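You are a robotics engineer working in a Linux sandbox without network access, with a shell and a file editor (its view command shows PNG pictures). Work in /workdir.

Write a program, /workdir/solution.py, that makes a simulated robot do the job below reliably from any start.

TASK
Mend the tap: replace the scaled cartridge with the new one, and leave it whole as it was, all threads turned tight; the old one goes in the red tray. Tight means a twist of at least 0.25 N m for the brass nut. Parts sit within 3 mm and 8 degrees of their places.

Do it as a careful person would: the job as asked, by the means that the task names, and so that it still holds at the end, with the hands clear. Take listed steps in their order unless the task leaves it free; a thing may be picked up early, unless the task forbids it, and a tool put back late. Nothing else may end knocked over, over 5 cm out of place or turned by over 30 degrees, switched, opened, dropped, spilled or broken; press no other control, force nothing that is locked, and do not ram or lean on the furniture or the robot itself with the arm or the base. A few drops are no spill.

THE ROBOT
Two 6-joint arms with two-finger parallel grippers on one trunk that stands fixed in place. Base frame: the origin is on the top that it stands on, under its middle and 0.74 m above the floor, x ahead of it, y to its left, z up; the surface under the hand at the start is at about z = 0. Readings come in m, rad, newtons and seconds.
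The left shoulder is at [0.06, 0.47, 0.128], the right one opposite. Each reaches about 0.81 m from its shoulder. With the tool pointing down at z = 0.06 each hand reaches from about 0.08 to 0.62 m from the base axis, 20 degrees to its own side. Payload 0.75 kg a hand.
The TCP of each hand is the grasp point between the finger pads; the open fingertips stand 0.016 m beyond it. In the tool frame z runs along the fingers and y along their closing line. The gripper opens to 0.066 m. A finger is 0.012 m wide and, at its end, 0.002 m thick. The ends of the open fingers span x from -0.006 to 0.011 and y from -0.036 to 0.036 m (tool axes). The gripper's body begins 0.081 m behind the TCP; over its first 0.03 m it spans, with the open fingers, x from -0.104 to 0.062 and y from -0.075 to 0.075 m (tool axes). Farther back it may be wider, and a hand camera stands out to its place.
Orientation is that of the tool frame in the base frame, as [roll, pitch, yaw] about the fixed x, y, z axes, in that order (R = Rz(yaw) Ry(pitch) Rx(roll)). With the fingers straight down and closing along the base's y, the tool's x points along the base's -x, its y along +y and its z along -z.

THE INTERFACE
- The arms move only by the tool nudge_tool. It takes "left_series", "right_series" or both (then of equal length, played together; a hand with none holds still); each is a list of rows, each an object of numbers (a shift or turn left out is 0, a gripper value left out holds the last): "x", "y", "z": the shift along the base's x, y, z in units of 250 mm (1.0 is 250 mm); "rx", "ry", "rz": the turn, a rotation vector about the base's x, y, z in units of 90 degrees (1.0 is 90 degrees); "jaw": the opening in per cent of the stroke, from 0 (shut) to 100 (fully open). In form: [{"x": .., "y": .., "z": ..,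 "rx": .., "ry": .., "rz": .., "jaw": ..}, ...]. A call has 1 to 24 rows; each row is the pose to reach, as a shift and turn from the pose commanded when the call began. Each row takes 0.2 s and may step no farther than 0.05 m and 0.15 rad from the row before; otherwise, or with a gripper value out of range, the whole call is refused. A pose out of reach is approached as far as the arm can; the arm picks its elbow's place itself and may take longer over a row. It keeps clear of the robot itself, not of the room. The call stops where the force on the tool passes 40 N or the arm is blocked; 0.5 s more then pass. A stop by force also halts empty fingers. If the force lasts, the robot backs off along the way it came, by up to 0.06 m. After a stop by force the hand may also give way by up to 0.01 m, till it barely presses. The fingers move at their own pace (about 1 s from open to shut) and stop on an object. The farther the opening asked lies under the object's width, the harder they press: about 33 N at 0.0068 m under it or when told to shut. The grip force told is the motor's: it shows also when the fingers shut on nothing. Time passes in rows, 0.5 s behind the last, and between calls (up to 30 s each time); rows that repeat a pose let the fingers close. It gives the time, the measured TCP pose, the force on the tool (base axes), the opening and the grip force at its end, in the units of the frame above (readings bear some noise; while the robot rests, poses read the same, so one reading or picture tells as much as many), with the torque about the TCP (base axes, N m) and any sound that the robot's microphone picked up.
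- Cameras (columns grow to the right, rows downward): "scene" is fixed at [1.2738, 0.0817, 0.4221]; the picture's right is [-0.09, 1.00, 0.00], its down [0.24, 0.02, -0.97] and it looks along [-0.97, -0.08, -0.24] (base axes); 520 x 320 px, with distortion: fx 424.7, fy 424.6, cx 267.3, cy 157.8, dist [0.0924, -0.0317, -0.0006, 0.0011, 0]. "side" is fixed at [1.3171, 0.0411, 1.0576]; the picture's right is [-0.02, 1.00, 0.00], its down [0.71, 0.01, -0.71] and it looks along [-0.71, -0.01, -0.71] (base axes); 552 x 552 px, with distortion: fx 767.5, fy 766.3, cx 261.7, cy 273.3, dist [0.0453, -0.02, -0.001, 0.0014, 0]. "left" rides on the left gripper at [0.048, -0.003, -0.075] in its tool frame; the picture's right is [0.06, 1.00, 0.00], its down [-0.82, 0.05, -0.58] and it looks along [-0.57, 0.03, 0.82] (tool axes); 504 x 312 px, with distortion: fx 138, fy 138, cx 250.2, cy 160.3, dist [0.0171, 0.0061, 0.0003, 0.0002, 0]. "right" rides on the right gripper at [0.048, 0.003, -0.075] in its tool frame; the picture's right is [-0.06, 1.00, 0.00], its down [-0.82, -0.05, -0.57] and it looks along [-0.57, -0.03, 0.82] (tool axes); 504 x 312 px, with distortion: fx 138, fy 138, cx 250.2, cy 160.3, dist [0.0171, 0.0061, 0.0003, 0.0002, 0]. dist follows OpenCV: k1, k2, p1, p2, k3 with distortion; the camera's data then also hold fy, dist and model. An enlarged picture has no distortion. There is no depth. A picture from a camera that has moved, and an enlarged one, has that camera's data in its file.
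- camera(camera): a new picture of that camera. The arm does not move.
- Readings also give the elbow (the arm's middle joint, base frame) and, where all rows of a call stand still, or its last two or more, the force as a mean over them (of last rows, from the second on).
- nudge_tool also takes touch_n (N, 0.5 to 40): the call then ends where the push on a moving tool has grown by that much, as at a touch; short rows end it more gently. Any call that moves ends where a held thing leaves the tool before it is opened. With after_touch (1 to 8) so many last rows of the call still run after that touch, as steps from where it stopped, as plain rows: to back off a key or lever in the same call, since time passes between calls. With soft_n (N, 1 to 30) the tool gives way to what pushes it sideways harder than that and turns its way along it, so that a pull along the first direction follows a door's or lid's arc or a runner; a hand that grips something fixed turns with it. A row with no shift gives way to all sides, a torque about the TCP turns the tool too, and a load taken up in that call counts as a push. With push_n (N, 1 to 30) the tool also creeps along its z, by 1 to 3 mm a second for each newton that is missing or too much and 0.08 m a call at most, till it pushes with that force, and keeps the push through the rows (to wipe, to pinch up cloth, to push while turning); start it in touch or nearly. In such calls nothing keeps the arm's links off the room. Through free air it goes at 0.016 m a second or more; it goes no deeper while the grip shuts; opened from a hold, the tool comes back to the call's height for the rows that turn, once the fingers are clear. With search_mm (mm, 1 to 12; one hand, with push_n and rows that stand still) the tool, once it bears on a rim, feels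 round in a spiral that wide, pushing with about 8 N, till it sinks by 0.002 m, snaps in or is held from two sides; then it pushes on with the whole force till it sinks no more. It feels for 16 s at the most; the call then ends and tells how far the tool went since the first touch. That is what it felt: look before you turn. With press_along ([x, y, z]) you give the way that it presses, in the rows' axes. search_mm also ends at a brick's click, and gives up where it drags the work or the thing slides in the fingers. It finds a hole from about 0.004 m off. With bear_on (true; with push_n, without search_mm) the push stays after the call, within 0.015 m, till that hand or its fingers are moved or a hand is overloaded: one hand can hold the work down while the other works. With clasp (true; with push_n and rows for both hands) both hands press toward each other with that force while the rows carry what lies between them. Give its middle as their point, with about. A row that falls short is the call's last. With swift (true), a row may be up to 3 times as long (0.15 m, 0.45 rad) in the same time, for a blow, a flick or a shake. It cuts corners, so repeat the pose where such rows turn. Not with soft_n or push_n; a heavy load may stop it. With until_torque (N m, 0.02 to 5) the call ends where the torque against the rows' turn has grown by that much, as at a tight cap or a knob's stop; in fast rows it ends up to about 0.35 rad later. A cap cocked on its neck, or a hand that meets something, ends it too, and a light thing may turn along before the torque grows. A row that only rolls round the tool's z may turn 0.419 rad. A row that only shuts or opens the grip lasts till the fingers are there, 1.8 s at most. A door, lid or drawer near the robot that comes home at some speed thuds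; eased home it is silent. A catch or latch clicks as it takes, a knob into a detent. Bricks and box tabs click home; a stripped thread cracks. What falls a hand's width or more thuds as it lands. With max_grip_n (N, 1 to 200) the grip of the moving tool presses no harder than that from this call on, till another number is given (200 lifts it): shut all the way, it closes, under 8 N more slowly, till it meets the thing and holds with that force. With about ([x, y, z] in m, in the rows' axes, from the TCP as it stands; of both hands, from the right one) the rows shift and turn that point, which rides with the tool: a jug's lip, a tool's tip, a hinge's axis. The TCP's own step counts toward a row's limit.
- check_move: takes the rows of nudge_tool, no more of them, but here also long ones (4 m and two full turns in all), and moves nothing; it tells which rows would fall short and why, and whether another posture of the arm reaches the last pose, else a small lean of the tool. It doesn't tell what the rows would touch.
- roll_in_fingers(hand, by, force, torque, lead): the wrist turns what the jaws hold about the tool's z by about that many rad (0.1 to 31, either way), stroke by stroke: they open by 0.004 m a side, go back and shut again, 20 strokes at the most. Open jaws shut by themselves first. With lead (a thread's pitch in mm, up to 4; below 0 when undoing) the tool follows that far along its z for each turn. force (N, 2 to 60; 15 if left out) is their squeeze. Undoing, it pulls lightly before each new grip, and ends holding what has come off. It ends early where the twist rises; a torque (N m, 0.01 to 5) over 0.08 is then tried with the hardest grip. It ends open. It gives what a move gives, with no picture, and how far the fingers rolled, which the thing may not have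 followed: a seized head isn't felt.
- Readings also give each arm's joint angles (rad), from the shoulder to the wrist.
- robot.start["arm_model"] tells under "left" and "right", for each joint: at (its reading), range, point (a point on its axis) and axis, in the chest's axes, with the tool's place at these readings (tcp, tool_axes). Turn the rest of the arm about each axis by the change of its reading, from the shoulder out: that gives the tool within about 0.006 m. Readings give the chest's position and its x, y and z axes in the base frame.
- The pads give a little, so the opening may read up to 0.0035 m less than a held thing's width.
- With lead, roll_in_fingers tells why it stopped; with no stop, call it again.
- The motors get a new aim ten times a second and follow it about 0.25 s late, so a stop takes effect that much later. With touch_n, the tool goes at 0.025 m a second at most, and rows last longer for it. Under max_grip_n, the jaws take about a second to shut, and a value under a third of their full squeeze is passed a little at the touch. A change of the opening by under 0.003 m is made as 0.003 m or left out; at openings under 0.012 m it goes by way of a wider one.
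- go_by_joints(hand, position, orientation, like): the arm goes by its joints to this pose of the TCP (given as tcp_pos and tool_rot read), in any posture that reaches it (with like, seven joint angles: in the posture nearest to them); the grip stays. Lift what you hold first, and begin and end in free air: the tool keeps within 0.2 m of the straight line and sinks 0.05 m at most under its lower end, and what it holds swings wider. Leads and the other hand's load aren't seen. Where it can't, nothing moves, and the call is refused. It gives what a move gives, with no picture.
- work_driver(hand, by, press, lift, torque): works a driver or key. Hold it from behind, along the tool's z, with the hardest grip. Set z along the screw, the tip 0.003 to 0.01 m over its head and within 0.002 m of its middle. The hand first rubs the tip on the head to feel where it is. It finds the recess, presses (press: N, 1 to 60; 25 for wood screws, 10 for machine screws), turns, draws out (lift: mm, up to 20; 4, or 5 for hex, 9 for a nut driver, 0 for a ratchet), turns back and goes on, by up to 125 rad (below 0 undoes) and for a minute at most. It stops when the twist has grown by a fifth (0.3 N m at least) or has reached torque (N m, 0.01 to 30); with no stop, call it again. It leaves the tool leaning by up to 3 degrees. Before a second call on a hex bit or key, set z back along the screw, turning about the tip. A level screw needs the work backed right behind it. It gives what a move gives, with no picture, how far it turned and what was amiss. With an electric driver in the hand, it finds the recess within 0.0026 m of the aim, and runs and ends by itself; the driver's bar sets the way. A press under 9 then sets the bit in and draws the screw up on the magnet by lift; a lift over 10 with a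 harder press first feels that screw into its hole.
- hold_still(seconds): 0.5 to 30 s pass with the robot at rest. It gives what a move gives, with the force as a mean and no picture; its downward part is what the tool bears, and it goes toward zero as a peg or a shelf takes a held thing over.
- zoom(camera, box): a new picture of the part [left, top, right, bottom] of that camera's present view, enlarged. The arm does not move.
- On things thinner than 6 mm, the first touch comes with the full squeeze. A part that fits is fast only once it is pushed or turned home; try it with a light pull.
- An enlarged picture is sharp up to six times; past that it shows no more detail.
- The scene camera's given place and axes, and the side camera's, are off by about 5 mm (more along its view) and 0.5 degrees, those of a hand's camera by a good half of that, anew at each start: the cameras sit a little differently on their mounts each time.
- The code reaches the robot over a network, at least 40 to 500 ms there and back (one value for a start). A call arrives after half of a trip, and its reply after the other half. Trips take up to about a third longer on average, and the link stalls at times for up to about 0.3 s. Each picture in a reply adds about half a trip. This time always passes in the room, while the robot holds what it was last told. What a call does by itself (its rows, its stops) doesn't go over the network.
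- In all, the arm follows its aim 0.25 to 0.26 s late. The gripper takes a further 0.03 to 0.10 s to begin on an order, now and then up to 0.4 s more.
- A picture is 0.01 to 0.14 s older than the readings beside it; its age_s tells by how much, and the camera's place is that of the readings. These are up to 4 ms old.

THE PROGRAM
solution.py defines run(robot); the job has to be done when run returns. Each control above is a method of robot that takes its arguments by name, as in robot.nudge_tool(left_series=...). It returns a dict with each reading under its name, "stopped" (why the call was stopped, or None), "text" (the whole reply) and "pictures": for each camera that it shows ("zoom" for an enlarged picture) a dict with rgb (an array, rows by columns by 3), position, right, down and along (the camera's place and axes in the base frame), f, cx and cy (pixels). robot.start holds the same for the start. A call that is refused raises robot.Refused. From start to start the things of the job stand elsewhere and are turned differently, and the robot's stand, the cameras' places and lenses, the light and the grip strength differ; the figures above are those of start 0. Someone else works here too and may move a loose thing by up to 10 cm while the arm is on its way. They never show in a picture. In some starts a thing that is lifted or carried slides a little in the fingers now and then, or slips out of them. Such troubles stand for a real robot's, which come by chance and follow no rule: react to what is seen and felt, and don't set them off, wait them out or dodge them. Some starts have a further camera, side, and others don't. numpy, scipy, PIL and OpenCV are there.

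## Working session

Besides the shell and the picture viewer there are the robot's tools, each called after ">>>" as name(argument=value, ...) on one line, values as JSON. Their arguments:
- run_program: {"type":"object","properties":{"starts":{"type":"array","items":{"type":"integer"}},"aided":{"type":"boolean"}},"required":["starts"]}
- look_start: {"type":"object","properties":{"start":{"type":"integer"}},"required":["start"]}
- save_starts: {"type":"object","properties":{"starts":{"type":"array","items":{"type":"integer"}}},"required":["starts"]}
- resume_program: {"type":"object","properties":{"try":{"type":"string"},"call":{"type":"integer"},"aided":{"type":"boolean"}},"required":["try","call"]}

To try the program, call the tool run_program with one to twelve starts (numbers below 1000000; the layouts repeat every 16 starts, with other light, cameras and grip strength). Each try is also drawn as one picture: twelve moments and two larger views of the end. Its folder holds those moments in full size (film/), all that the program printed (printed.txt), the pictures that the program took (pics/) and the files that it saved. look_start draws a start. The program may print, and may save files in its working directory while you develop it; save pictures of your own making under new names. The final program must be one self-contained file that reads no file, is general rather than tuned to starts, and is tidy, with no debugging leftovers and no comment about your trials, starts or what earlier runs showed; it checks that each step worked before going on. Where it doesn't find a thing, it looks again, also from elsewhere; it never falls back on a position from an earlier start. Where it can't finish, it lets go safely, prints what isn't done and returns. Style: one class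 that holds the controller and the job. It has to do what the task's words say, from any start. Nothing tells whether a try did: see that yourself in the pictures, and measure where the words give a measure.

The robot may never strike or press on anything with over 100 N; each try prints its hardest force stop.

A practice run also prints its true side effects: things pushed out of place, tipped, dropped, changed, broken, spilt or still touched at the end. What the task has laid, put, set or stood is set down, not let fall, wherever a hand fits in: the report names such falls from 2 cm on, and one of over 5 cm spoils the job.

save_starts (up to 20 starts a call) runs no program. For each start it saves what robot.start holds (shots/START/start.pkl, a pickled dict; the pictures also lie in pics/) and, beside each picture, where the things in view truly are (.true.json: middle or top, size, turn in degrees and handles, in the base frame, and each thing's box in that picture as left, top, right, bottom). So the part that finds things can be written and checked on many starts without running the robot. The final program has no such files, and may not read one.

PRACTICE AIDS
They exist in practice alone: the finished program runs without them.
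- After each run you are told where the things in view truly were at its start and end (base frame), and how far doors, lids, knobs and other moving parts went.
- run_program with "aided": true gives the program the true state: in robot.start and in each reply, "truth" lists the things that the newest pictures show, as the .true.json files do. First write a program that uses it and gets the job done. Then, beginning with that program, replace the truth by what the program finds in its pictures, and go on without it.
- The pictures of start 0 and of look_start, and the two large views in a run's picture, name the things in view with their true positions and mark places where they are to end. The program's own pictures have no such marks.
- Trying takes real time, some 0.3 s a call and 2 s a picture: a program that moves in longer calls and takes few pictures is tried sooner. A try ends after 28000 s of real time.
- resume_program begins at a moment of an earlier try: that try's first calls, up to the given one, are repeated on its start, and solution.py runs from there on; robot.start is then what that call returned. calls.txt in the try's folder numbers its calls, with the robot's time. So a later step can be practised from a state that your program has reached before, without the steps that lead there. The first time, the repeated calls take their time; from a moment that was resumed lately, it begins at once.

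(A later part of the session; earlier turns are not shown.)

>>> run_program(starts=[400,401,402,403,404,405,406,407,408,409,410,415])

```text
start 400: the program ran to its end; ended at 662 s after 405 calls; force stops 0; side effects: none; picture: runs/054_start400/film.png
truly, at the start (base frame, m): new cartridge middle [0.331, 0.107, 0.039], turned 154.0 degrees; cover dome middle [0.453, -0.092, 0.104], turned 135.0 degrees; tap lever middle [0.427, -0.066, 0.14], turned 135.0 degrees; red tray top [0.559, -0.233, 0.012], turned 135.0 degrees; tap leaflet middle [0.196, -0.208, 0.133], turned 148.0 degrees; tap body middle [0.433, -0.072, 0.054], turned 135.0 degrees; blue work mat middle [0.445, -0.078, 0.004], turned 135.0 degrees; red tray middle [0.559, -0.233, 0.018], turned 135.0 degrees
truly, at the end (base frame, m): new cartridge middle [0.453, -0.092, 0.105], turned 135.0 degrees; cover dome middle [0.453, -0.092, 0.104], turned 134.0 degrees; tap lever middle [0.427, -0.066, 0.14], turned 134.0 degrees; scaled cartridge middle [0.555, -0.24, 0.043], turned 105.0 degrees; red tray top [0.559, -0.234, 0.012], turned 135.0 degrees; tap leaflet middle [0.196, -0.208, 0.133], turned 148.0 degrees; charcoal towel middle [0.089, -0.709, 0.408], its own corners [[0.239, -0.838, 0.268], [-0.034, -0.573, 0.265], [-0.056, -0.581, 0.271], [0.202, -0.849, 0.265]], 9% lying open; yellow t-shirt middle [0.348, -0.652, 0.036], its own corners (two of the hem, then the upper outer ends) [[0.398, -0.581, 0.006], [0.357, -0.649, 0.005], [0.244, -0.616, 0.005], [0.441, -0.664, 0.005]], the middle of its top edge [0.265, -0.696, 0.006], 20% lying open; washing tub middle [0.342, -0.645, 0.043], turned 135.0 degrees; tap body middle [0.433, -0.072, 0.054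], turned 135.0 degrees; red tray middle [0.559, -0.234, 0.018], turned 135.0 degrees
The tap is mended.

start 401: the program ran to its end; ended at 576 s after 381 calls; force stops 0; side effects: none; picture: runs/054_start401/film.png
truly, at the start (base frame, m): new cartridge middle [0.308, 0.102, 0.039], turned -44.0 degrees; cover dome middle [0.453, -0.092, 0.104], turned 135.0 degrees; tap lever middle [0.427, -0.066, 0.14], turned 135.0 degrees; red tray top [0.559, -0.233, 0.012], turned 135.0 degrees; tap leaflet middle [0.172, -0.22, 0.133], turned 129.0 degrees; tap body middle [0.433, -0.072, 0.054], turned 135.0 degrees; blue work mat middle [0.445, -0.078, 0.004], turned 135.0 degrees; red tray middle [0.559, -0.233, 0.018], turned 135.0 degrees
truly, at the end (base frame, m): new cartridge middle [0.453, -0.091, 0.105], turned -45.0 degrees; cover dome middle [0.453, -0.092, 0.104], turned 135.0 degrees; tap lever middle [0.429, -0.065, 0.14], turned 132.0 degrees; scaled cartridge middle [0.554, -0.24, 0.043], turned 105.0 degrees; red tray top [0.559, -0.233, 0.012], turned 135.0 degrees; tap leaflet middle [0.172, -0.22, 0.133], turned 129.0 degrees; charcoal towel middle [0.089, -0.709, 0.408], its own corners [[0.239, -0.838, 0.268], [-0.034, -0.573, 0.265], [-0.056, -0.581, 0.271], [0.202, -0.849, 0.265]], 9% lying open; yellow t-shirt middle [0.348, -0.652, 0.036], its own corners (two of the hem, then the upper outer ends) [[0.398, -0.581, 0.006], [0.357, -0.649, 0.005], [0.244, -0.616, 0.005], [0.441, -0.664, 0.005]], the middle of its top edge [0.265, -0.696, 0.006], 20% lying open; tap body middle [0.433, -0.072, 0.054], turned 135.0 degrees; washing tub middle [0.342, -0.645, 0.043], turned 135.0 degrees; red tray middle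 [0.559, -0.233, 0.018], turned 135.0 degrees
The tap is mended.

start 402: the program ran to its end; ended at 879 s after 445 calls; force stops 0; side effects: none; picture: runs/054_start402/film.png
truly, at the start (base frame, m): new cartridge middle [0.331, 0.147, 0.039], turned -169.0 degrees; cover dome middle [0.453, -0.092, 0.104], turned 135.0 degrees; tap lever middle [0.427, -0.066, 0.14], turned 135.0 degrees; red tray top [0.559, -0.233, 0.012], turned 135.0 degrees; tap leaflet middle [0.205, -0.199, 0.133], turned 136.0 degrees; tap body middle [0.433, -0.072, 0.054], turned 135.0 degrees; blue work mat middle [0.445, -0.078, 0.004], turned 135.0 degrees; red tray middle [0.559, -0.233, 0.018], turned 135.0 degrees
truly, at the end (base frame, m): new cartridge middle [0.453, -0.092, 0.105], turned 135.0 degrees; cover dome middle [0.454, -0.092, 0.104], turned 136.0 degrees; tap lever middle [0.428, -0.066, 0.14], turned 135.0 degrees; scaled cartridge middle [0.554, -0.239, 0.043], turned 105.0 degrees; red tray top [0.559, -0.233, 0.012], turned 135.0 degrees; tap leaflet middle [0.205, -0.199, 0.133], turned 136.0 degrees; charcoal towel middle [0.089, -0.709, 0.408], its own corners [[0.239, -0.838, 0.268], [-0.034, -0.574, 0.265], [-0.055, -0.581, 0.271], [0.202, -0.849, 0.265]], 9% lying open; yellow t-shirt middle [0.348, -0.652, 0.036], its own corners (two of the hem, then the upper outer ends) [[0.398, -0.581, 0.006], [0.357, -0.649, 0.005], [0.244, -0.616, 0.005], [0.441, -0.664, 0.005]], the middle of its top edge [0.265, -0.696, 0.006], 20% lying open; washing tub middle [0.342, -0.645, 0.043], turned 135.0 degrees; tap body middle [0.433, -0.072, 0.054], turned 135.0 degrees; red tray middle [0.559, -0.233, 0.018], turned 135.0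 degrees
The tap is mended.

start 403: the program ran to its end; ended at 690 s after 421 calls; force stops 0; side effects: none; picture: runs/054_start403/film.png
truly, at the start (base frame, m): new cartridge middle [0.342, 0.089, 0.039], turned -152.0 degrees; cover dome middle [0.453, -0.092, 0.104], turned 135.0 degrees; tap lever middle [0.427, -0.066, 0.14], turned 135.0 degrees; red tray top [0.559, -0.233, 0.012], turned 135.0 degrees; tap leaflet middle [0.2, -0.191, 0.133], turned 139.0 degrees; tap body middle [0.433, -0.072, 0.054], turned 135.0 degrees; blue work mat middle [0.445, -0.078, 0.004], turned 135.0 degrees; red tray middle [0.559, -0.233, 0.018], turned 135.0 degrees
truly, at the end (base frame, m): new cartridge middle [0.453, -0.092, 0.105], turned 135.0 degrees; cover dome middle [0.453, -0.091, 0.104], turned 141.0 degrees; tap lever middle [0.427, -0.066, 0.14], turned 135.0 degrees; scaled cartridge middle [0.555, -0.24, 0.043], turned 106.0 degrees; red tray top [0.559, -0.233, 0.012], turned 135.0 degrees; tap leaflet middle [0.2, -0.191, 0.133], turned 139.0 degrees; charcoal towel middle [0.089, -0.709, 0.408], its own corners [[0.239, -0.838, 0.268], [-0.034, -0.573, 0.265], [-0.055, -0.581, 0.27], [0.202, -0.849, 0.265]], 9% lying open; yellow t-shirt middle [0.348, -0.652, 0.036], its own corners (two of the hem, then the upper outer ends) [[0.398, -0.581, 0.006], [0.357, -0.649, 0.005], [0.244, -0.616, 0.005], [0.441, -0.664, 0.005]], the middle of its top edge [0.265, -0.696, 0.006], 20% lying open; tap body middle [0.433, -0.072, 0.054], turned 135.0 degrees; washing tub middle [0.342, -0.645, 0.043], turned 135.0 degrees; red tray middle [0.559, -0.233, 0.018], turned 135.0 degrees
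The tap is mended.

start 404: the program ran to its end; ended at 682 s after 414 calls; force stops 0; side effects: none; picture: runs/054_start404/film.png
truly, at the start (base frame, m): new cartridge middle [0.303, -0.01, 0.039], turned 111.0 degrees; cover dome middle [0.453, -0.092, 0.104], turned 135.0 degrees; tap lever middle [0.427, -0.066, 0.14], turned 135.0 degrees; red tray top [0.559, -0.233, 0.012], turned 135.0 degrees; tap leaflet middle [0.179, -0.222, 0.133], turned 132.0 degrees; tap body middle [0.433, -0.072, 0.054], turned 135.0 degrees; blue work mat middle [0.445, -0.078, 0.004], turned 135.0 degrees; red tray middle [0.559, -0.233, 0.018], turned 135.0 degrees
truly, at the end (base frame, m): new cartridge middle [0.453, -0.091, 0.105], turned 136.0 degrees; cover dome middle [0.453, -0.092, 0.104], turned 45.0 degrees; tap lever middle [0.428, -0.066, 0.14], turned 134.0 degrees; scaled cartridge middle [0.555, -0.24, 0.043], turned 105.0 degrees; red tray top [0.559, -0.233, 0.012], turned 135.0 degrees; tap leaflet middle [0.179, -0.222, 0.133], turned 132.0 degrees; charcoal towel middle [0.089, -0.709, 0.408], its own corners [[0.239, -0.838, 0.268], [-0.034, -0.573, 0.265], [-0.056, -0.581, 0.271], [0.202, -0.849, 0.265]], 9% lying open; yellow t-shirt middle [0.348, -0.652, 0.036], its own corners (two of the hem, then the upper outer ends) [[0.398, -0.581, 0.006], [0.357, -0.649, 0.005], [0.244, -0.616, 0.005], [0.441, -0.664, 0.005]], the middle of its top edge [0.265, -0.696, 0.006], 20% lying open; tap body middle [0.433, -0.072, 0.054], turned 135.0 degrees; washing tub middle [0.342, -0.645, 0.043], turned 135.0 degrees; red tray middle [0.559, -0.233, 0.018], turned 135.0 degrees
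the dome slipped out of the fingers; trying again
The tap is mended.

start 405: the program ran to its end; ended at 629 s after 391 calls; force stops 0; side effects: none; picture: runs/054_start405/film.png
truly, at the start (base frame, m): new cartridge middle [0.356, 0.052, 0.039], turned 97.0 degrees; cover dome middle [0.262, -0.099, 0.104], turned 45.0 degrees; tap lever middle [0.287, -0.073, 0.14], turned 45.0 degrees; red tray top [0.12, -0.205, 0.012], turned 45.0 degrees; folded t-shirt middle [0.361, 0.675, 0.036], turned 46.0 degrees; folded t-shirt middle [0.365, 0.667, 0.015], turned 44.0 degrees; tap body middle [0.281, -0.079, 0.054], turned 45.0 degrees; red tray middle [0.12, -0.205, 0.018], turned 45.0 degrees; pile board middle [0.366, 0.666, 0.003], turned 45.0 degrees; blue work mat middle [0.276, -0.092, 0.004], turned 45.0 degrees; tap leaflet middle [0.226, 0.195, 0.133], turned 49.0 degrees
truly, at the end (base frame, m): new cartridge middle [0.261, -0.1, 0.105], turned 45.0 degrees; cover dome middle [0.261, -0.099, 0.104], turned 46.0 degrees; tap lever middle [0.286, -0.073, 0.14], turned 45.0 degrees; scaled cartridge middle [0.124, -0.212, 0.043], turned 75.0 degrees; red tray top [0.12, -0.205, 0.012], turned 45.0 degrees; tap leaflet middle [0.226, 0.195, 0.133], turned 49.0 degrees; red tray middle [0.12, -0.205, 0.018], turned 45.0 degrees; tap body middle [0.281, -0.08, 0.054], turned 45.0 degrees; blue work mat middle [0.276, -0.092, 0.004], turned 45.0 degrees; folded t-shirt middle [0.361, 0.675, 0.036], turned 46.0 degrees
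The tap is mended.

start 406: the program ran to its end; ended at 635 s after 393 calls; force stops 0; side effects: none; picture: runs/054_start406/film.png
truly, at the start (base frame, m): new cartridge middle [0.426, 0.054, 0.039], turned 103.0 degrees; cover dome middle [0.262, -0.099, 0.104], turned 45.0 degrees; tap lever middle [0.287, -0.073, 0.14], turned 45.0 degrees; red tray top [0.12, -0.205, 0.012], turned 45.0 degrees; tap body middle [0.281, -0.079, 0.054], turned 45.0 degrees; folded t-shirt middle [0.361, 0.675, 0.036], turned 46.0 degrees; folded t-shirt middle [0.365, 0.667, 0.015], turned 44.0 degrees; tap leaflet middle [0.21, 0.204, 0.133], turned 36.0 degrees; red tray middle [0.12, -0.205, 0.018], turned 45.0 degrees; blue work mat middle [0.276, -0.092, 0.004], turned 45.0 degrees; pile board middle [0.366, 0.666, 0.003], turned 45.0 degrees
truly, at the end (base frame, m): new cartridge middle [0.262, -0.098, 0.105], turned 45.0 degrees; cover dome middle [0.262, -0.098, 0.104], turned 45.0 degrees; tap lever middle [0.287, -0.073, 0.14], turned 45.0 degrees; scaled cartridge middle [0.123, -0.211, 0.043], turned 75.0 degrees; red tray top [0.12, -0.205, 0.012], turned 45.0 degrees; tap leaflet middle [0.21, 0.204, 0.133], turned 36.0 degrees; red tray middle [0.12, -0.205, 0.018], turned 45.0 degrees; tap body middle [0.282, -0.079, 0.054], turned 45.0 degrees; blue work mat middle [0.276, -0.092, 0.004], turned 45.0 degrees; folded t-shirt middle [0.361, 0.675, 0.036], turned 46.0 degrees
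The tap is mended.

start 407: the program ran to its end; ended at 879 s after 533 calls; force stops 0; side effects: none; picture: runs/054_start407/film.png
truly, at the start (base frame, m): new cartridge middle [0.408, 0.084, 0.039], turned 116.0 degrees; cover dome middle [0.453, -0.092, 0.104], turned 135.0 degrees; tap lever middle [0.427, -0.066, 0.14], turned 135.0 degrees; red tray top [0.559, -0.233, 0.012], turned 135.0 degrees; tap leaflet middle [0.205, -0.201, 0.133], turned 135.0 degrees; tap body middle [0.433, -0.072, 0.054], turned 135.0 degrees; blue work mat middle [0.445, -0.078, 0.004], turned 135.0 degrees; red tray middle [0.559, -0.233, 0.018], turned 135.0 degrees
truly, at the end (base frame, m): new cartridge middle [0.453, -0.092, 0.105], turned 134.0 degrees; cover dome middle [0.453, -0.092, 0.104], turned 135.0 degrees; tap lever middle [0.427, -0.066, 0.14], turned 135.0 degrees; scaled cartridge middle [0.553, -0.24, 0.043], turned 105.0 degrees; red tray top [0.559, -0.233, 0.012], turned 135.0 degrees; tap leaflet middle [0.205, -0.201, 0.133], turned 135.0 degrees; charcoal towel middle [0.089, -0.709, 0.408], its own corners [[0.239, -0.838, 0.268], [-0.034, -0.573, 0.265], [-0.056, -0.581, 0.271], [0.202, -0.849, 0.265]], 9% lying open; yellow t-shirt middle [0.348, -0.652, 0.036], its own corners (two of the hem, then the upper outer ends) [[0.398, -0.581, 0.006], [0.357, -0.649, 0.005], [0.244, -0.616, 0.005], [0.441, -0.664, 0.005]], the middle of its top edge [0.265, -0.696, 0.006], 20% lying open; tap body middle [0.433, -0.072, 0.054], turned 135.0 degrees; washing tub middle [0.342, -0.645, 0.043], turned 135.0 degrees; red tray middle [0.559, -0.233, 0.018], turned 135.0 degrees
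the new cartridge sits too high; trying again
the new cartridge slipped out of the fingers; trying again
the new cartridge sits too high; trying again
The tap is mended.

start 408: the program ran to its end; ended at 852 s after 448 calls; force stops 0; side effects: none; picture: runs/054_start408/film.png
truly, at the start (base frame, m): new cartridge middle [0.344, 0.16, 0.039], turned 40.0 degrees; cover dome middle [0.453, -0.092, 0.104], turned 135.0 degrees; tap lever middle [0.427, -0.066, 0.14], turned 135.0 degrees; red tray top [0.559, -0.233, 0.012], turned 135.0 degrees; tap leaflet middle [0.214, -0.208, 0.133], turned 131.0 degrees; tap body middle [0.433, -0.072, 0.054], turned 135.0 degrees; blue work mat middle [0.445, -0.078, 0.004], turned 135.0 degrees; red tray middle [0.559, -0.233, 0.018], turned 135.0 degrees
truly, at the end (base frame, m): new cartridge middle [0.452, -0.092, 0.105], turned -46.0 degrees; cover dome middle [0.452, -0.093, 0.104], turned 137.0 degrees; tap lever middle [0.427, -0.066, 0.14], turned 134.0 degrees; scaled cartridge middle [0.554, -0.24, 0.043], turned 106.0 degrees; red tray top [0.559, -0.233, 0.012], turned 135.0 degrees; tap leaflet middle [0.214, -0.208, 0.133], turned 131.0 degrees; yellow t-shirt middle [0.348, -0.652, 0.036], its own corners (two of the hem, then the upper outer ends) [[0.398, -0.581, 0.006], [0.357, -0.649, 0.005], [0.244, -0.616, 0.005], [0.441, -0.664, 0.005]], the middle of its top edge [0.265, -0.696, 0.006], 20% lying open; tap body middle [0.433, -0.072, 0.054], turned 135.0 degrees; washing tub middle [0.342, -0.645, 0.043], turned 135.0 degrees; red tray middle [0.559, -0.233, 0.018], turned 135.0 degrees
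the new cartridge slipped out of the fingers; trying again
The tap is mended.

start 409: the program ran to its end; ended at 814 s after 444 calls; force stops 0; side effects: none; picture: runs/054_start409/film.png
truly, at the start (base frame, m): new cartridge middle [0.491, 0.108, 0.017], turned 127.0 degrees; cover dome middle [0.453, -0.092, 0.104], turned 135.0 degrees; tap lever middle [0.427, -0.066, 0.14], turned 135.0 degrees; red tray top [0.559, -0.233, 0.012], turned 135.0 degrees; tap leaflet middle [0.186, -0.24, 0.133], turned 130.0 degrees; tap body middle [0.433, -0.072, 0.054], turned 135.0 degrees; blue work mat middle [0.445, -0.078, 0.004], turned 135.0 degrees; red tray middle [0.559, -0.233, 0.018], turned 135.0 degrees
truly, at the end (base frame, m): new cartridge middle [0.453, -0.091, 0.105], turned 135.0 degrees; cover dome middle [0.454, -0.091, 0.104], turned -136.0 degrees; tap lever middle [0.428, -0.065, 0.14], turned 133.0 degrees; scaled cartridge middle [0.552, -0.24, 0.043], turned 105.0 degrees; red tray top [0.559, -0.233, 0.012], turned 135.0 degrees; tap leaflet middle [0.186, -0.24, 0.133], turned 130.0 degrees; yellow t-shirt middle [0.348, -0.652, 0.036], its own corners (two of the hem, then the upper outer ends) [[0.398, -0.581, 0.006], [0.357, -0.649, 0.005], [0.244, -0.616, 0.005], [0.441, -0.664, 0.005]], the middle of its top edge [0.265, -0.696, 0.006], 20% lying open; tap body middle [0.433, -0.072, 0.054], turned 135.0 degrees; washing tub middle [0.342, -0.645, 0.043], turned 135.0 degrees; red tray middle [0.559, -0.233, 0.018], turned 135.0 degrees
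The tap is mended.

start 410: the program ran to its end; ended at 967 s after 493 calls; force stops 0; side effects: none; picture: runs/054_start410/film.png
truly, at the start (base frame, m): new cartridge middle [0.331, 0.025, 0.039], turned -37.0 degrees; cover dome middle [0.453, -0.092, 0.104], turned 135.0 degrees; tap lever middle [0.427, -0.066, 0.14], turned 135.0 degrees; red tray top [0.559, -0.233, 0.012], turned 135.0 degrees; tap leaflet middle [0.206, -0.248, 0.133], turned 131.0 degrees; tap body middle [0.433, -0.072, 0.054], turned 135.0 degrees; blue work mat middle [0.445, -0.078, 0.004], turned 135.0 degrees; red tray middle [0.559, -0.233, 0.018], turned 135.0 degrees
truly, at the end (base frame, m): new cartridge middle [0.452, -0.092, 0.105], turned -47.0 degrees; cover dome middle [0.453, -0.092, 0.104], turned 140.0 degrees; tap lever middle [0.427, -0.067, 0.14], turned 135.0 degrees; scaled cartridge middle [0.553, -0.241, 0.043], turned 105.0 degrees; red tray top [0.559, -0.233, 0.012], turned 135.0 degrees; tap leaflet middle [0.206, -0.248, 0.133], turned 131.0 degrees; charcoal towel middle [0.089, -0.709, 0.408], its own corners [[0.239, -0.838, 0.268], [-0.034, -0.573, 0.265], [-0.056, -0.581, 0.271], [0.202, -0.849, 0.265]], 9% lying open; yellow t-shirt middle [0.348, -0.652, 0.036], its own corners (two of the hem, then the upper outer ends) [[0.398, -0.581, 0.006], [0.357, -0.649, 0.005], [0.244, -0.616, 0.005], [0.441, -0.664, 0.005]], the middle of its top edge [0.265, -0.696, 0.006], 20% lying open; tap body middle [0.433, -0.072, 0.054], turned 135.0 degrees; washing tub middle [0.342, -0.645, 0.043], turned 135.0 degrees; red tray middle [0.559, -0.233, 0.018], turned 135.0 degrees
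the new cartridge sits too high; trying again
The tap is mended.

start 415: the program ran to its end; ended at 847 s after 462 calls; force stops 0; side effects: none; picture: runs/054_start415/film.png
truly, at the start (base frame, m): new cartridge middle [0.447, 0.154, 0.017], turned -68.0 degrees; cover dome middle [0.453, -0.092, 0.104], turned 135.0 degrees; tap lever middle [0.427, -0.066, 0.14], turned 135.0 degrees; red tray top [0.559, -0.233, 0.012], turned 135.0 degrees; tap leaflet middle [0.212, -0.2, 0.133], turned 131.0 degrees; tap body middle [0.433, -0.072, 0.054], turned 135.0 degrees; blue work mat middle [0.445, -0.078, 0.004], turned 135.0 degrees; red tray middle [0.559, -0.233, 0.018], turned 135.0 degrees
truly, at the end (base frame, m): new cartridge middle [0.452, -0.092, 0.105], turned 134.0 degrees; cover dome middle [0.452, -0.093, 0.104], turned 135.0 degrees; tap lever middle [0.427, -0.066, 0.14], turned 134.0 degrees; scaled cartridge middle [0.552, -0.24, 0.043], turned 104.0 degrees; red tray top [0.559, -0.233, 0.012], turned 135.0 degrees; tap leaflet middle [0.212, -0.2, 0.133], turned 131.0 degrees; charcoal towel middle [0.089, -0.709, 0.408], its own corners [[0.239, -0.838, 0.268], [-0.034, -0.573, 0.265], [-0.055, -0.581, 0.271], [0.202, -0.849, 0.265]], 9% lying open; yellow t-shirt middle [0.348, -0.652, 0.036], its own corners (two of the hem, then the upper outer ends) [[0.398, -0.581, 0.006], [0.357, -0.649, 0.005], [0.244, -0.616, 0.005], [0.441, -0.664, 0.005]], the middle of its top edge [0.265, -0.696, 0.006], 20% lying open; washing tub middle [0.342, -0.645, 0.043], turned 135.0 degrees; tap body middle [0.433, -0.073, 0.054], turned 135.0 degrees; red tray middle [0.559, -0.233, 0.018], turned 135.0 degrees
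The tap is mended.
```

```bash
cd /workdir && grep -n -A22 "def entries" src/4_plan.py; grep -n -A16 "def best_target" src/4_plan.py; grep -n -A18 "def way_to_tap" src/4_plan.py; grep -n -A28 "^def grasps" src/*.py | cut -d- -f3- ; grep -n -A30 "def locate" src/5_see.py; cd runs && python - <<'E'
import cv2,numpy as np,glob,json
tiles=[]
for d in sorted(glob.glob('054_start*')):
    f=sorted(glob.glob(d+'/pics/*_zoom.png'))[-1]
    t=cv2.resize(cv2.imread(f),(300,300)); cv2.putText(t,d[-3:],(3,20),0,.7,(0,255,255),2); tiles.append(t)
cv2.imwrite('/workdir/dev/v.png',np.vstack([np.hstack(tiles[i:i+4]) for i in range(0,12,4)]))
E
```

```text
233:    def entries(self, name):
234-        """The poses from which a part can go down onto the tap, with their costs: the dome had best be turned as it was.
235-        The cartridge's feet straddle a rib only one way round: if it stood too high in the tap, it goes in a quarter turn on."""
236-        part, plate = PARTS[name], self.where("plate")
237-        yaws = around(round(TURN / part.period) if part.period else 12)
238-        if name == NEW and self.wrong_yaw is not None:
239-            yaws = yaws[np.abs(np.sin(yaws - self.wrong_yaw)) > 0.7]
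240-        return plate @ flat(0, 0, yaws, part.entry + 0.005), 0.005 * (name == "dome") * (yaws != 0)
241-
242-    def way_to_tap(self, name):
243-        """The grasp by which the working hand can carry a loose part straight to the tap, or None."""
244-        source = self.loose[name]
245-        merit, grasp = self.best_grasp(self.worker, name, source, grasps(name, True), *self.entries(name))
246-        return grasp if merit > -0.002 and source[2, 2] > 0.9 else None
247-
248-    def way_to_berth(self, name, hands, source, ways):
249-        """The hand and the grasp by which a part at source gets to the best kind of berth that it can."""
250-        found, merit = [], -np.inf
251-        for poses, cost in self.berths(name):
252-            few = some(poses, 1200)
253-            found += [(*self.best_grasp(hand, name, source, ways, poses[few], cost[few]), hand) for hand in hands]
254-            merit, grasp, hand = max(found, key=lambda way: way[0] + 0.003 * (way[0] > 0 and way[2] == self.worker))
255-            if merit > -0.002:
205:    def best_target(self, hand, name, grasp, targets, cost=0.0):
206-        """The merit of the best of the target poses for a part so held (above 0 if the hand gets there), and that pose."""
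207-        targets = self.spun(name, targets, grasp.tool)
208-        ease = self.ease(hand, targets @ grasp.tool, opening_for(grasp.width), [name])
209-        merit = np.where(ease > 0, 1 + ease - cost, ease)
210-        return merit.max(), targets[merit.argmax()]
211-
212-    def best_grasp(self, hand, name, source, ways, targets, cost=0.0):
213-        """The merit of the best of these ways to take a part at source and bring it to a target, and that grasp."""
214-        choices, merits = [], [(-np.inf, None)]
215-        for tools, width in ways:
216-            ease = self.ease(hand, source @ tools, opening_for(width), [name], overhang=True)
217-            pinching = self.clearance(put(source @ tools, hand_points(width)[hand_points(width)[:, 2] > -0.02]), [name], True).min(-1) < 0
218-            ease[pinching] = ease[pinching].clip(None, -0.01)
219-            unseen = 0.003 * np.abs(tools[..., 0, 1]) * (name == "lever")  # a finger would hide the handle
220-            ease -= (ease > 0) * np.minimum(0.2 * self.sag(name, source, tools) + unseen, 0.9 * ease)
221-            for row in np.flatnonzero(ease.max(1) > -0.005):
242:    def way_to_tap(self, name):
243-        """The grasp by which the working hand can carry a loose part straight to the tap, or None."""
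244-        source = self.loose[name]
245-        merit, grasp = self.best_grasp(self.worker, name, source, grasps(name, True), *self.entries(name))
246-        return grasp if merit > -0.002 and source[2, 2] > 0.9 else None
247-
248-    def way_to_berth(self, name, hands, source, ways):
249-        """The hand and the grasp by which a part at source gets to the best kind of berth that it can."""
250-        found, merit = [], -np.inf
251-        for poses, cost in self.berths(name):
252-            few = some(poses, 1200)
253-            found += [(*self.best_grasp(hand, name, source, ways, poses[few], cost[few]), hand) for hand in hands]
254-            merit, grasp, hand = max(found, key=lambda way: way[0] + 0.003 * (way[0] > 0 and way[2] == self.worker))
255-            if merit > -0.002:
256-                break
257-        if merit < -0.005:
258-            raise GiveUp(f"no hand can get at the {name}")
259-        return hand, grasp
260-
src/1_head.py:235:def grasps(name, at_tap=False):
    """The ways to take a part. Each holds rows of tool poses; those in one row hold it alike, as it is round."""
    part, found = PARTS[name], []
    leans = np.arange(-21, 21) * 0.15
    for point, width, ways in part.grips[:1] if at_tap else part.grips:
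        lean, heading = grid(leans[np.abs(leans) < (part.steepest + 0.01 if at_tap else 4)], around(ways)).T
        shy = 0.006 * np.abs(np.sin(lean)) * np.cos(lean)  # so that the corner of a leaning fingertip goes no deeper
        tools = down(point + np.outer(shy, UP), heading, lean).reshape(-1, ways if part.period < TURN and ways > 4 else 1, 4, 4)
        P = put(tools[:, 0], np.vstack([hand_points(width + 0.004), hand_points(opening_for(width))]))
        room = np.min([distance(solid, P, True) for solid in SOLIDS[name]], (0, 2))
        found.append(Grasp(tools[room > 0.0005], width))
    return found


def some(rows, count):
    """The indices of at most so many of the rows, from all over them."""
    return np.random.default_rng(0).permutation(len(rows))[:count]
172:    def locate(self, name):
173-        """Finds a loose part anew from the hand over it; raises Retry if it isn't about where it was."""
174-        self.see()
175-        part, T = PARTS[name], self.loose[name]
176-        pic = self.close_up(self.hand, self.middle_of(name), part.size + 0.012)
177-        if not self.stands(name):
178-            score, found = self.match(name, pic, T, [0.002, 0.002, 0.0015, 0.03, 0.03, 0.1], [6, 6, 1, 0, 0, 3])
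179-        else:
180-            T = flat(*T[:2, 3], yaw_of(T), self.floor(T[:3, 3]))
181-            search = [0.002, 0.002, 0.0003, 0, 0, 0.1 * (part.period > 0)], [7, 7, 0, 0, 0, 3]
182-            score, found = self.match(name, pic, T, *search)
183-            if name == "lever":
184-                tipped = self.match(name, pic, T @ TIPPED, *search)
185-                score, found = tipped if tipped[0] > score + 0.03 else (score, found)
186-        if score < FAIR or self.mistaken(name, [pic], found):
187-            raise Retry(f"the {self.lose(name)} isn't where it was")
188-        self.loose[name] = found
189-
190-    @staticmethod
191-    def mistaken(name, pics, T):
192-        """Whether what was taken for one cartridge has the colours of the other."""
193-        old, new = (rating(pics, LOOKS[kind], T[None], 0)[0] for kind in (OLD, NEW))
194-        return {OLD: new - old, NEW: old - new}.get(name, 0) > 0.05
195-
196-    def suspects(self, last, pics):
197-        """The spots where a part that was last seen there is likeliest: where the pictures show something unknown, and on the tap."""
198-        sheet = put(self.where("mat"), vector(*np.meshgrid(np.arange(-0.42, 0.45, 0.003), np.arange(-0.185, 0.3, 0.003)), 0.022))
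199-        found = []
200-        for pic in pics:
201-            mask = self.hidden(pic, self.things(["plate"]))
202-            paint(mask, pic, put(self.leaflet, on_leaflet(*grid([-0.215, 0.21], [0, 1]))))
```

View /workdir/runs/054_start409/film.png

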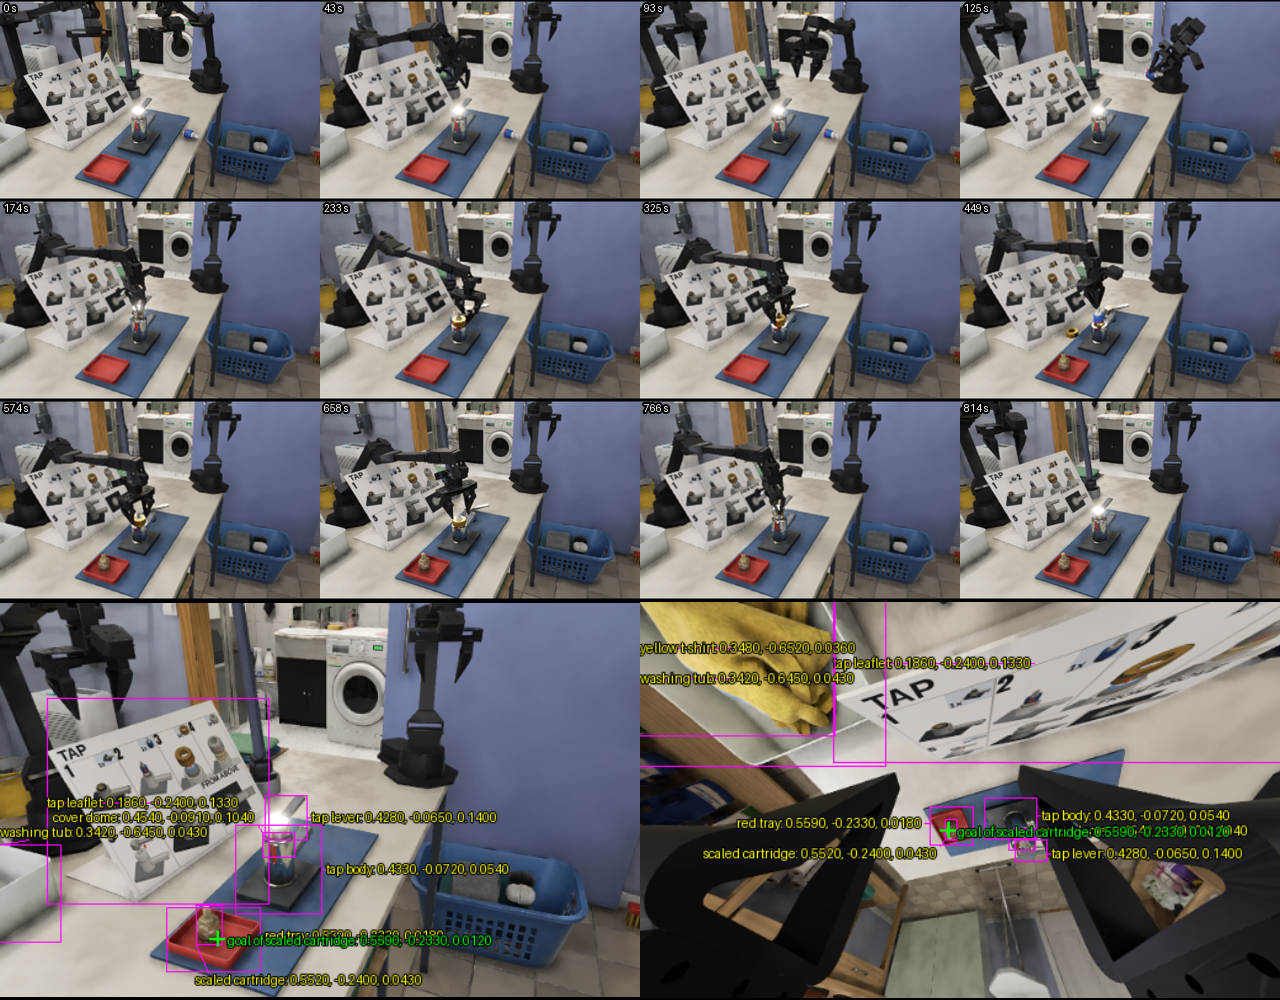

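```bash
cd /workdir && sed -n '100,135p;196,232p' src/4_plan.py
```

```text
        crank = shoulder + 0.72 * way + 0.044 * unit(np.cross(np.cross(way, UP), way))
        links = [np.linspace(a, b, 8, axis=1) for a, b in (((crank + shoulder) / 2, crank), (crank, elbow), (elbow, wrist))]
        room = self.clearance(np.hstack(links)).min(1) - self.arm_radius
        return np.min([0.5 * spare - 0.003, 0.7 * room, 2 * room], 0)

    def off_floor(self, tools, opening):
        """Above 0 where the hand keeps off the floor: the fingertips barely, the rest well."""
        P = put(tools, hand_points(opening))
        return (P[..., 2] - self.floor(P) + 0.1 * hand_points(opening)[:, 2]).min(-1) - 0.001

    def ease(self, hand, tools, opening=JAW, but=(), overhang=False):
        """Above 0 for tool poses that the hand can take; the higher, the roomier and plainer."""
        _, _, roll, spare = self.posture(hand, tools)
        lean = np.arccos(-tools[..., 2, 2].clip(-1, 1))
        margin = np.minimum(spare, 0.1 * np.minimum(ROLL_LIMIT - np.abs(roll), 1.15 - lean))
        for room in (lambda T: self.arm_room(hand, T),
                     lambda T: np.where(self.off_floor(T, opening) > 0, 1, -0.01),
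                     lambda T: self.clearance(put(T, hand_points(opening)), but, overhang).min(1) - 0.003):
            able = margin > -0.005
            margin[able] = np.minimum(margin[able], room(tools[able]))
        effort = 0.005 * lean + 0.0004 * np.abs(roll) + 0.003 * np.abs(tools[..., 2, 1])
        return np.where(margin > 0, np.minimum(margin, 0.01) + 0.01 - effort, margin)

    def passage(self, tools):
        """Above 0 if the hand and what it holds pass well clear of everything along these poses."""
        P = put(tools, np.vstack([hand_points(JAW)] + ([put(self.hold, shape(self.held))] if self.held else [])))
        room = np.minimum(self.clearance(P), P[..., 2] - MAT_TOP).min(1)
        near = np.minimum(length(tools[:, :3, 3] - tools[0, :3, 3]), length(tools[:, :3, 3] - tools[-1, :3, 3]))
        return min((room - np.minimum(0.002 + 0.5 * near, 0.02)).min(), self.arm_room(self.hand, tools).min() + 0.001)

    # ---- Choosing how to take a part and where to set it down ----

    def free_places(self, name, attitude, step=0.01):
        """The poses in which a part can rest in that attitude on the mat, or on the table just behind and beside it."""
        upright, radius = not any(attitude), SOLIDS[name][0][4]
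        corner = np.array(BOXES["mat"][:2]) / 2 - radius - 0.004
        return cost

    @staticmethod
    def spun(name, targets, tool):
        """Tilted targets for a round part, spun about its axis so that the tool is as upright as may be."""
        if PARTS[name].period == TURN or targets[0, 2, 2] > 0.99:
            return targets
        return targets @ flat(0, 0, -np.arctan2(tool[1, 2], tool[0, 2]))

    def best_target(self, hand, name, grasp, targets, cost=0.0):
        """The merit of the best of the target poses for a part so held (above 0 if the hand gets there), and that pose."""
        targets = self.spun(name, targets, grasp.tool)
        ease = self.ease(hand, targets @ grasp.tool, opening_for(grasp.width), [name])
        merit = np.where(ease > 0, 1 + ease - cost, ease)
        return merit.max(), targets[merit.argmax()]

    def best_grasp(self, hand, name, source, ways, targets, cost=0.0):
        """The merit of the best of these ways to take a part at source and bring it to a target, and that grasp."""
        choices, merits = [], [(-np.inf, None)]
        for tools, width in ways:
            ease = self.ease(hand, source @ tools, opening_for(width), [name], overhang=True)
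            pinching = self.clearance(put(source @ tools, hand_points(width)[hand_points(width)[:, 2] > -0.02]), [name], True).min(-1) < 0
            ease[pinching] = ease[pinching].clip(None, -0.01)
            unseen = 0.003 * np.abs(tools[..., 0, 1]) * (name == "lever")  # a finger would hide the handle
            ease -= (ease > 0) * np.minimum(0.2 * self.sag(name, source, tools) + unseen, 0.9 * ease)
            for row in np.flatnonzero(ease.max(1) > -0.005):
                tool = tools[row, ease[row].argmax()]
                if self.off_floor(self.spun(name, targets[:1], tool) @ tool, opening_for(width)) > -0.004:
                    choices.append((ease[row].max(), Grasp(tool, width)))
        for ease, grasp in sorted(choices, key=lambda choice: -choice[0])[:60]:
            if ease < min(merits[0][0], 0) or sum(merit > 0 for merit, _ in merits) > 9:
                break
            merit = self.best_target(hand, name, grasp, targets, cost)[0]
            merits.append((ease + merit if min(ease, merit) > 0 else min(ease, merit), grasp))
            merits.sort(key=lambda pair: -pair[0])
        return merits[0]
```

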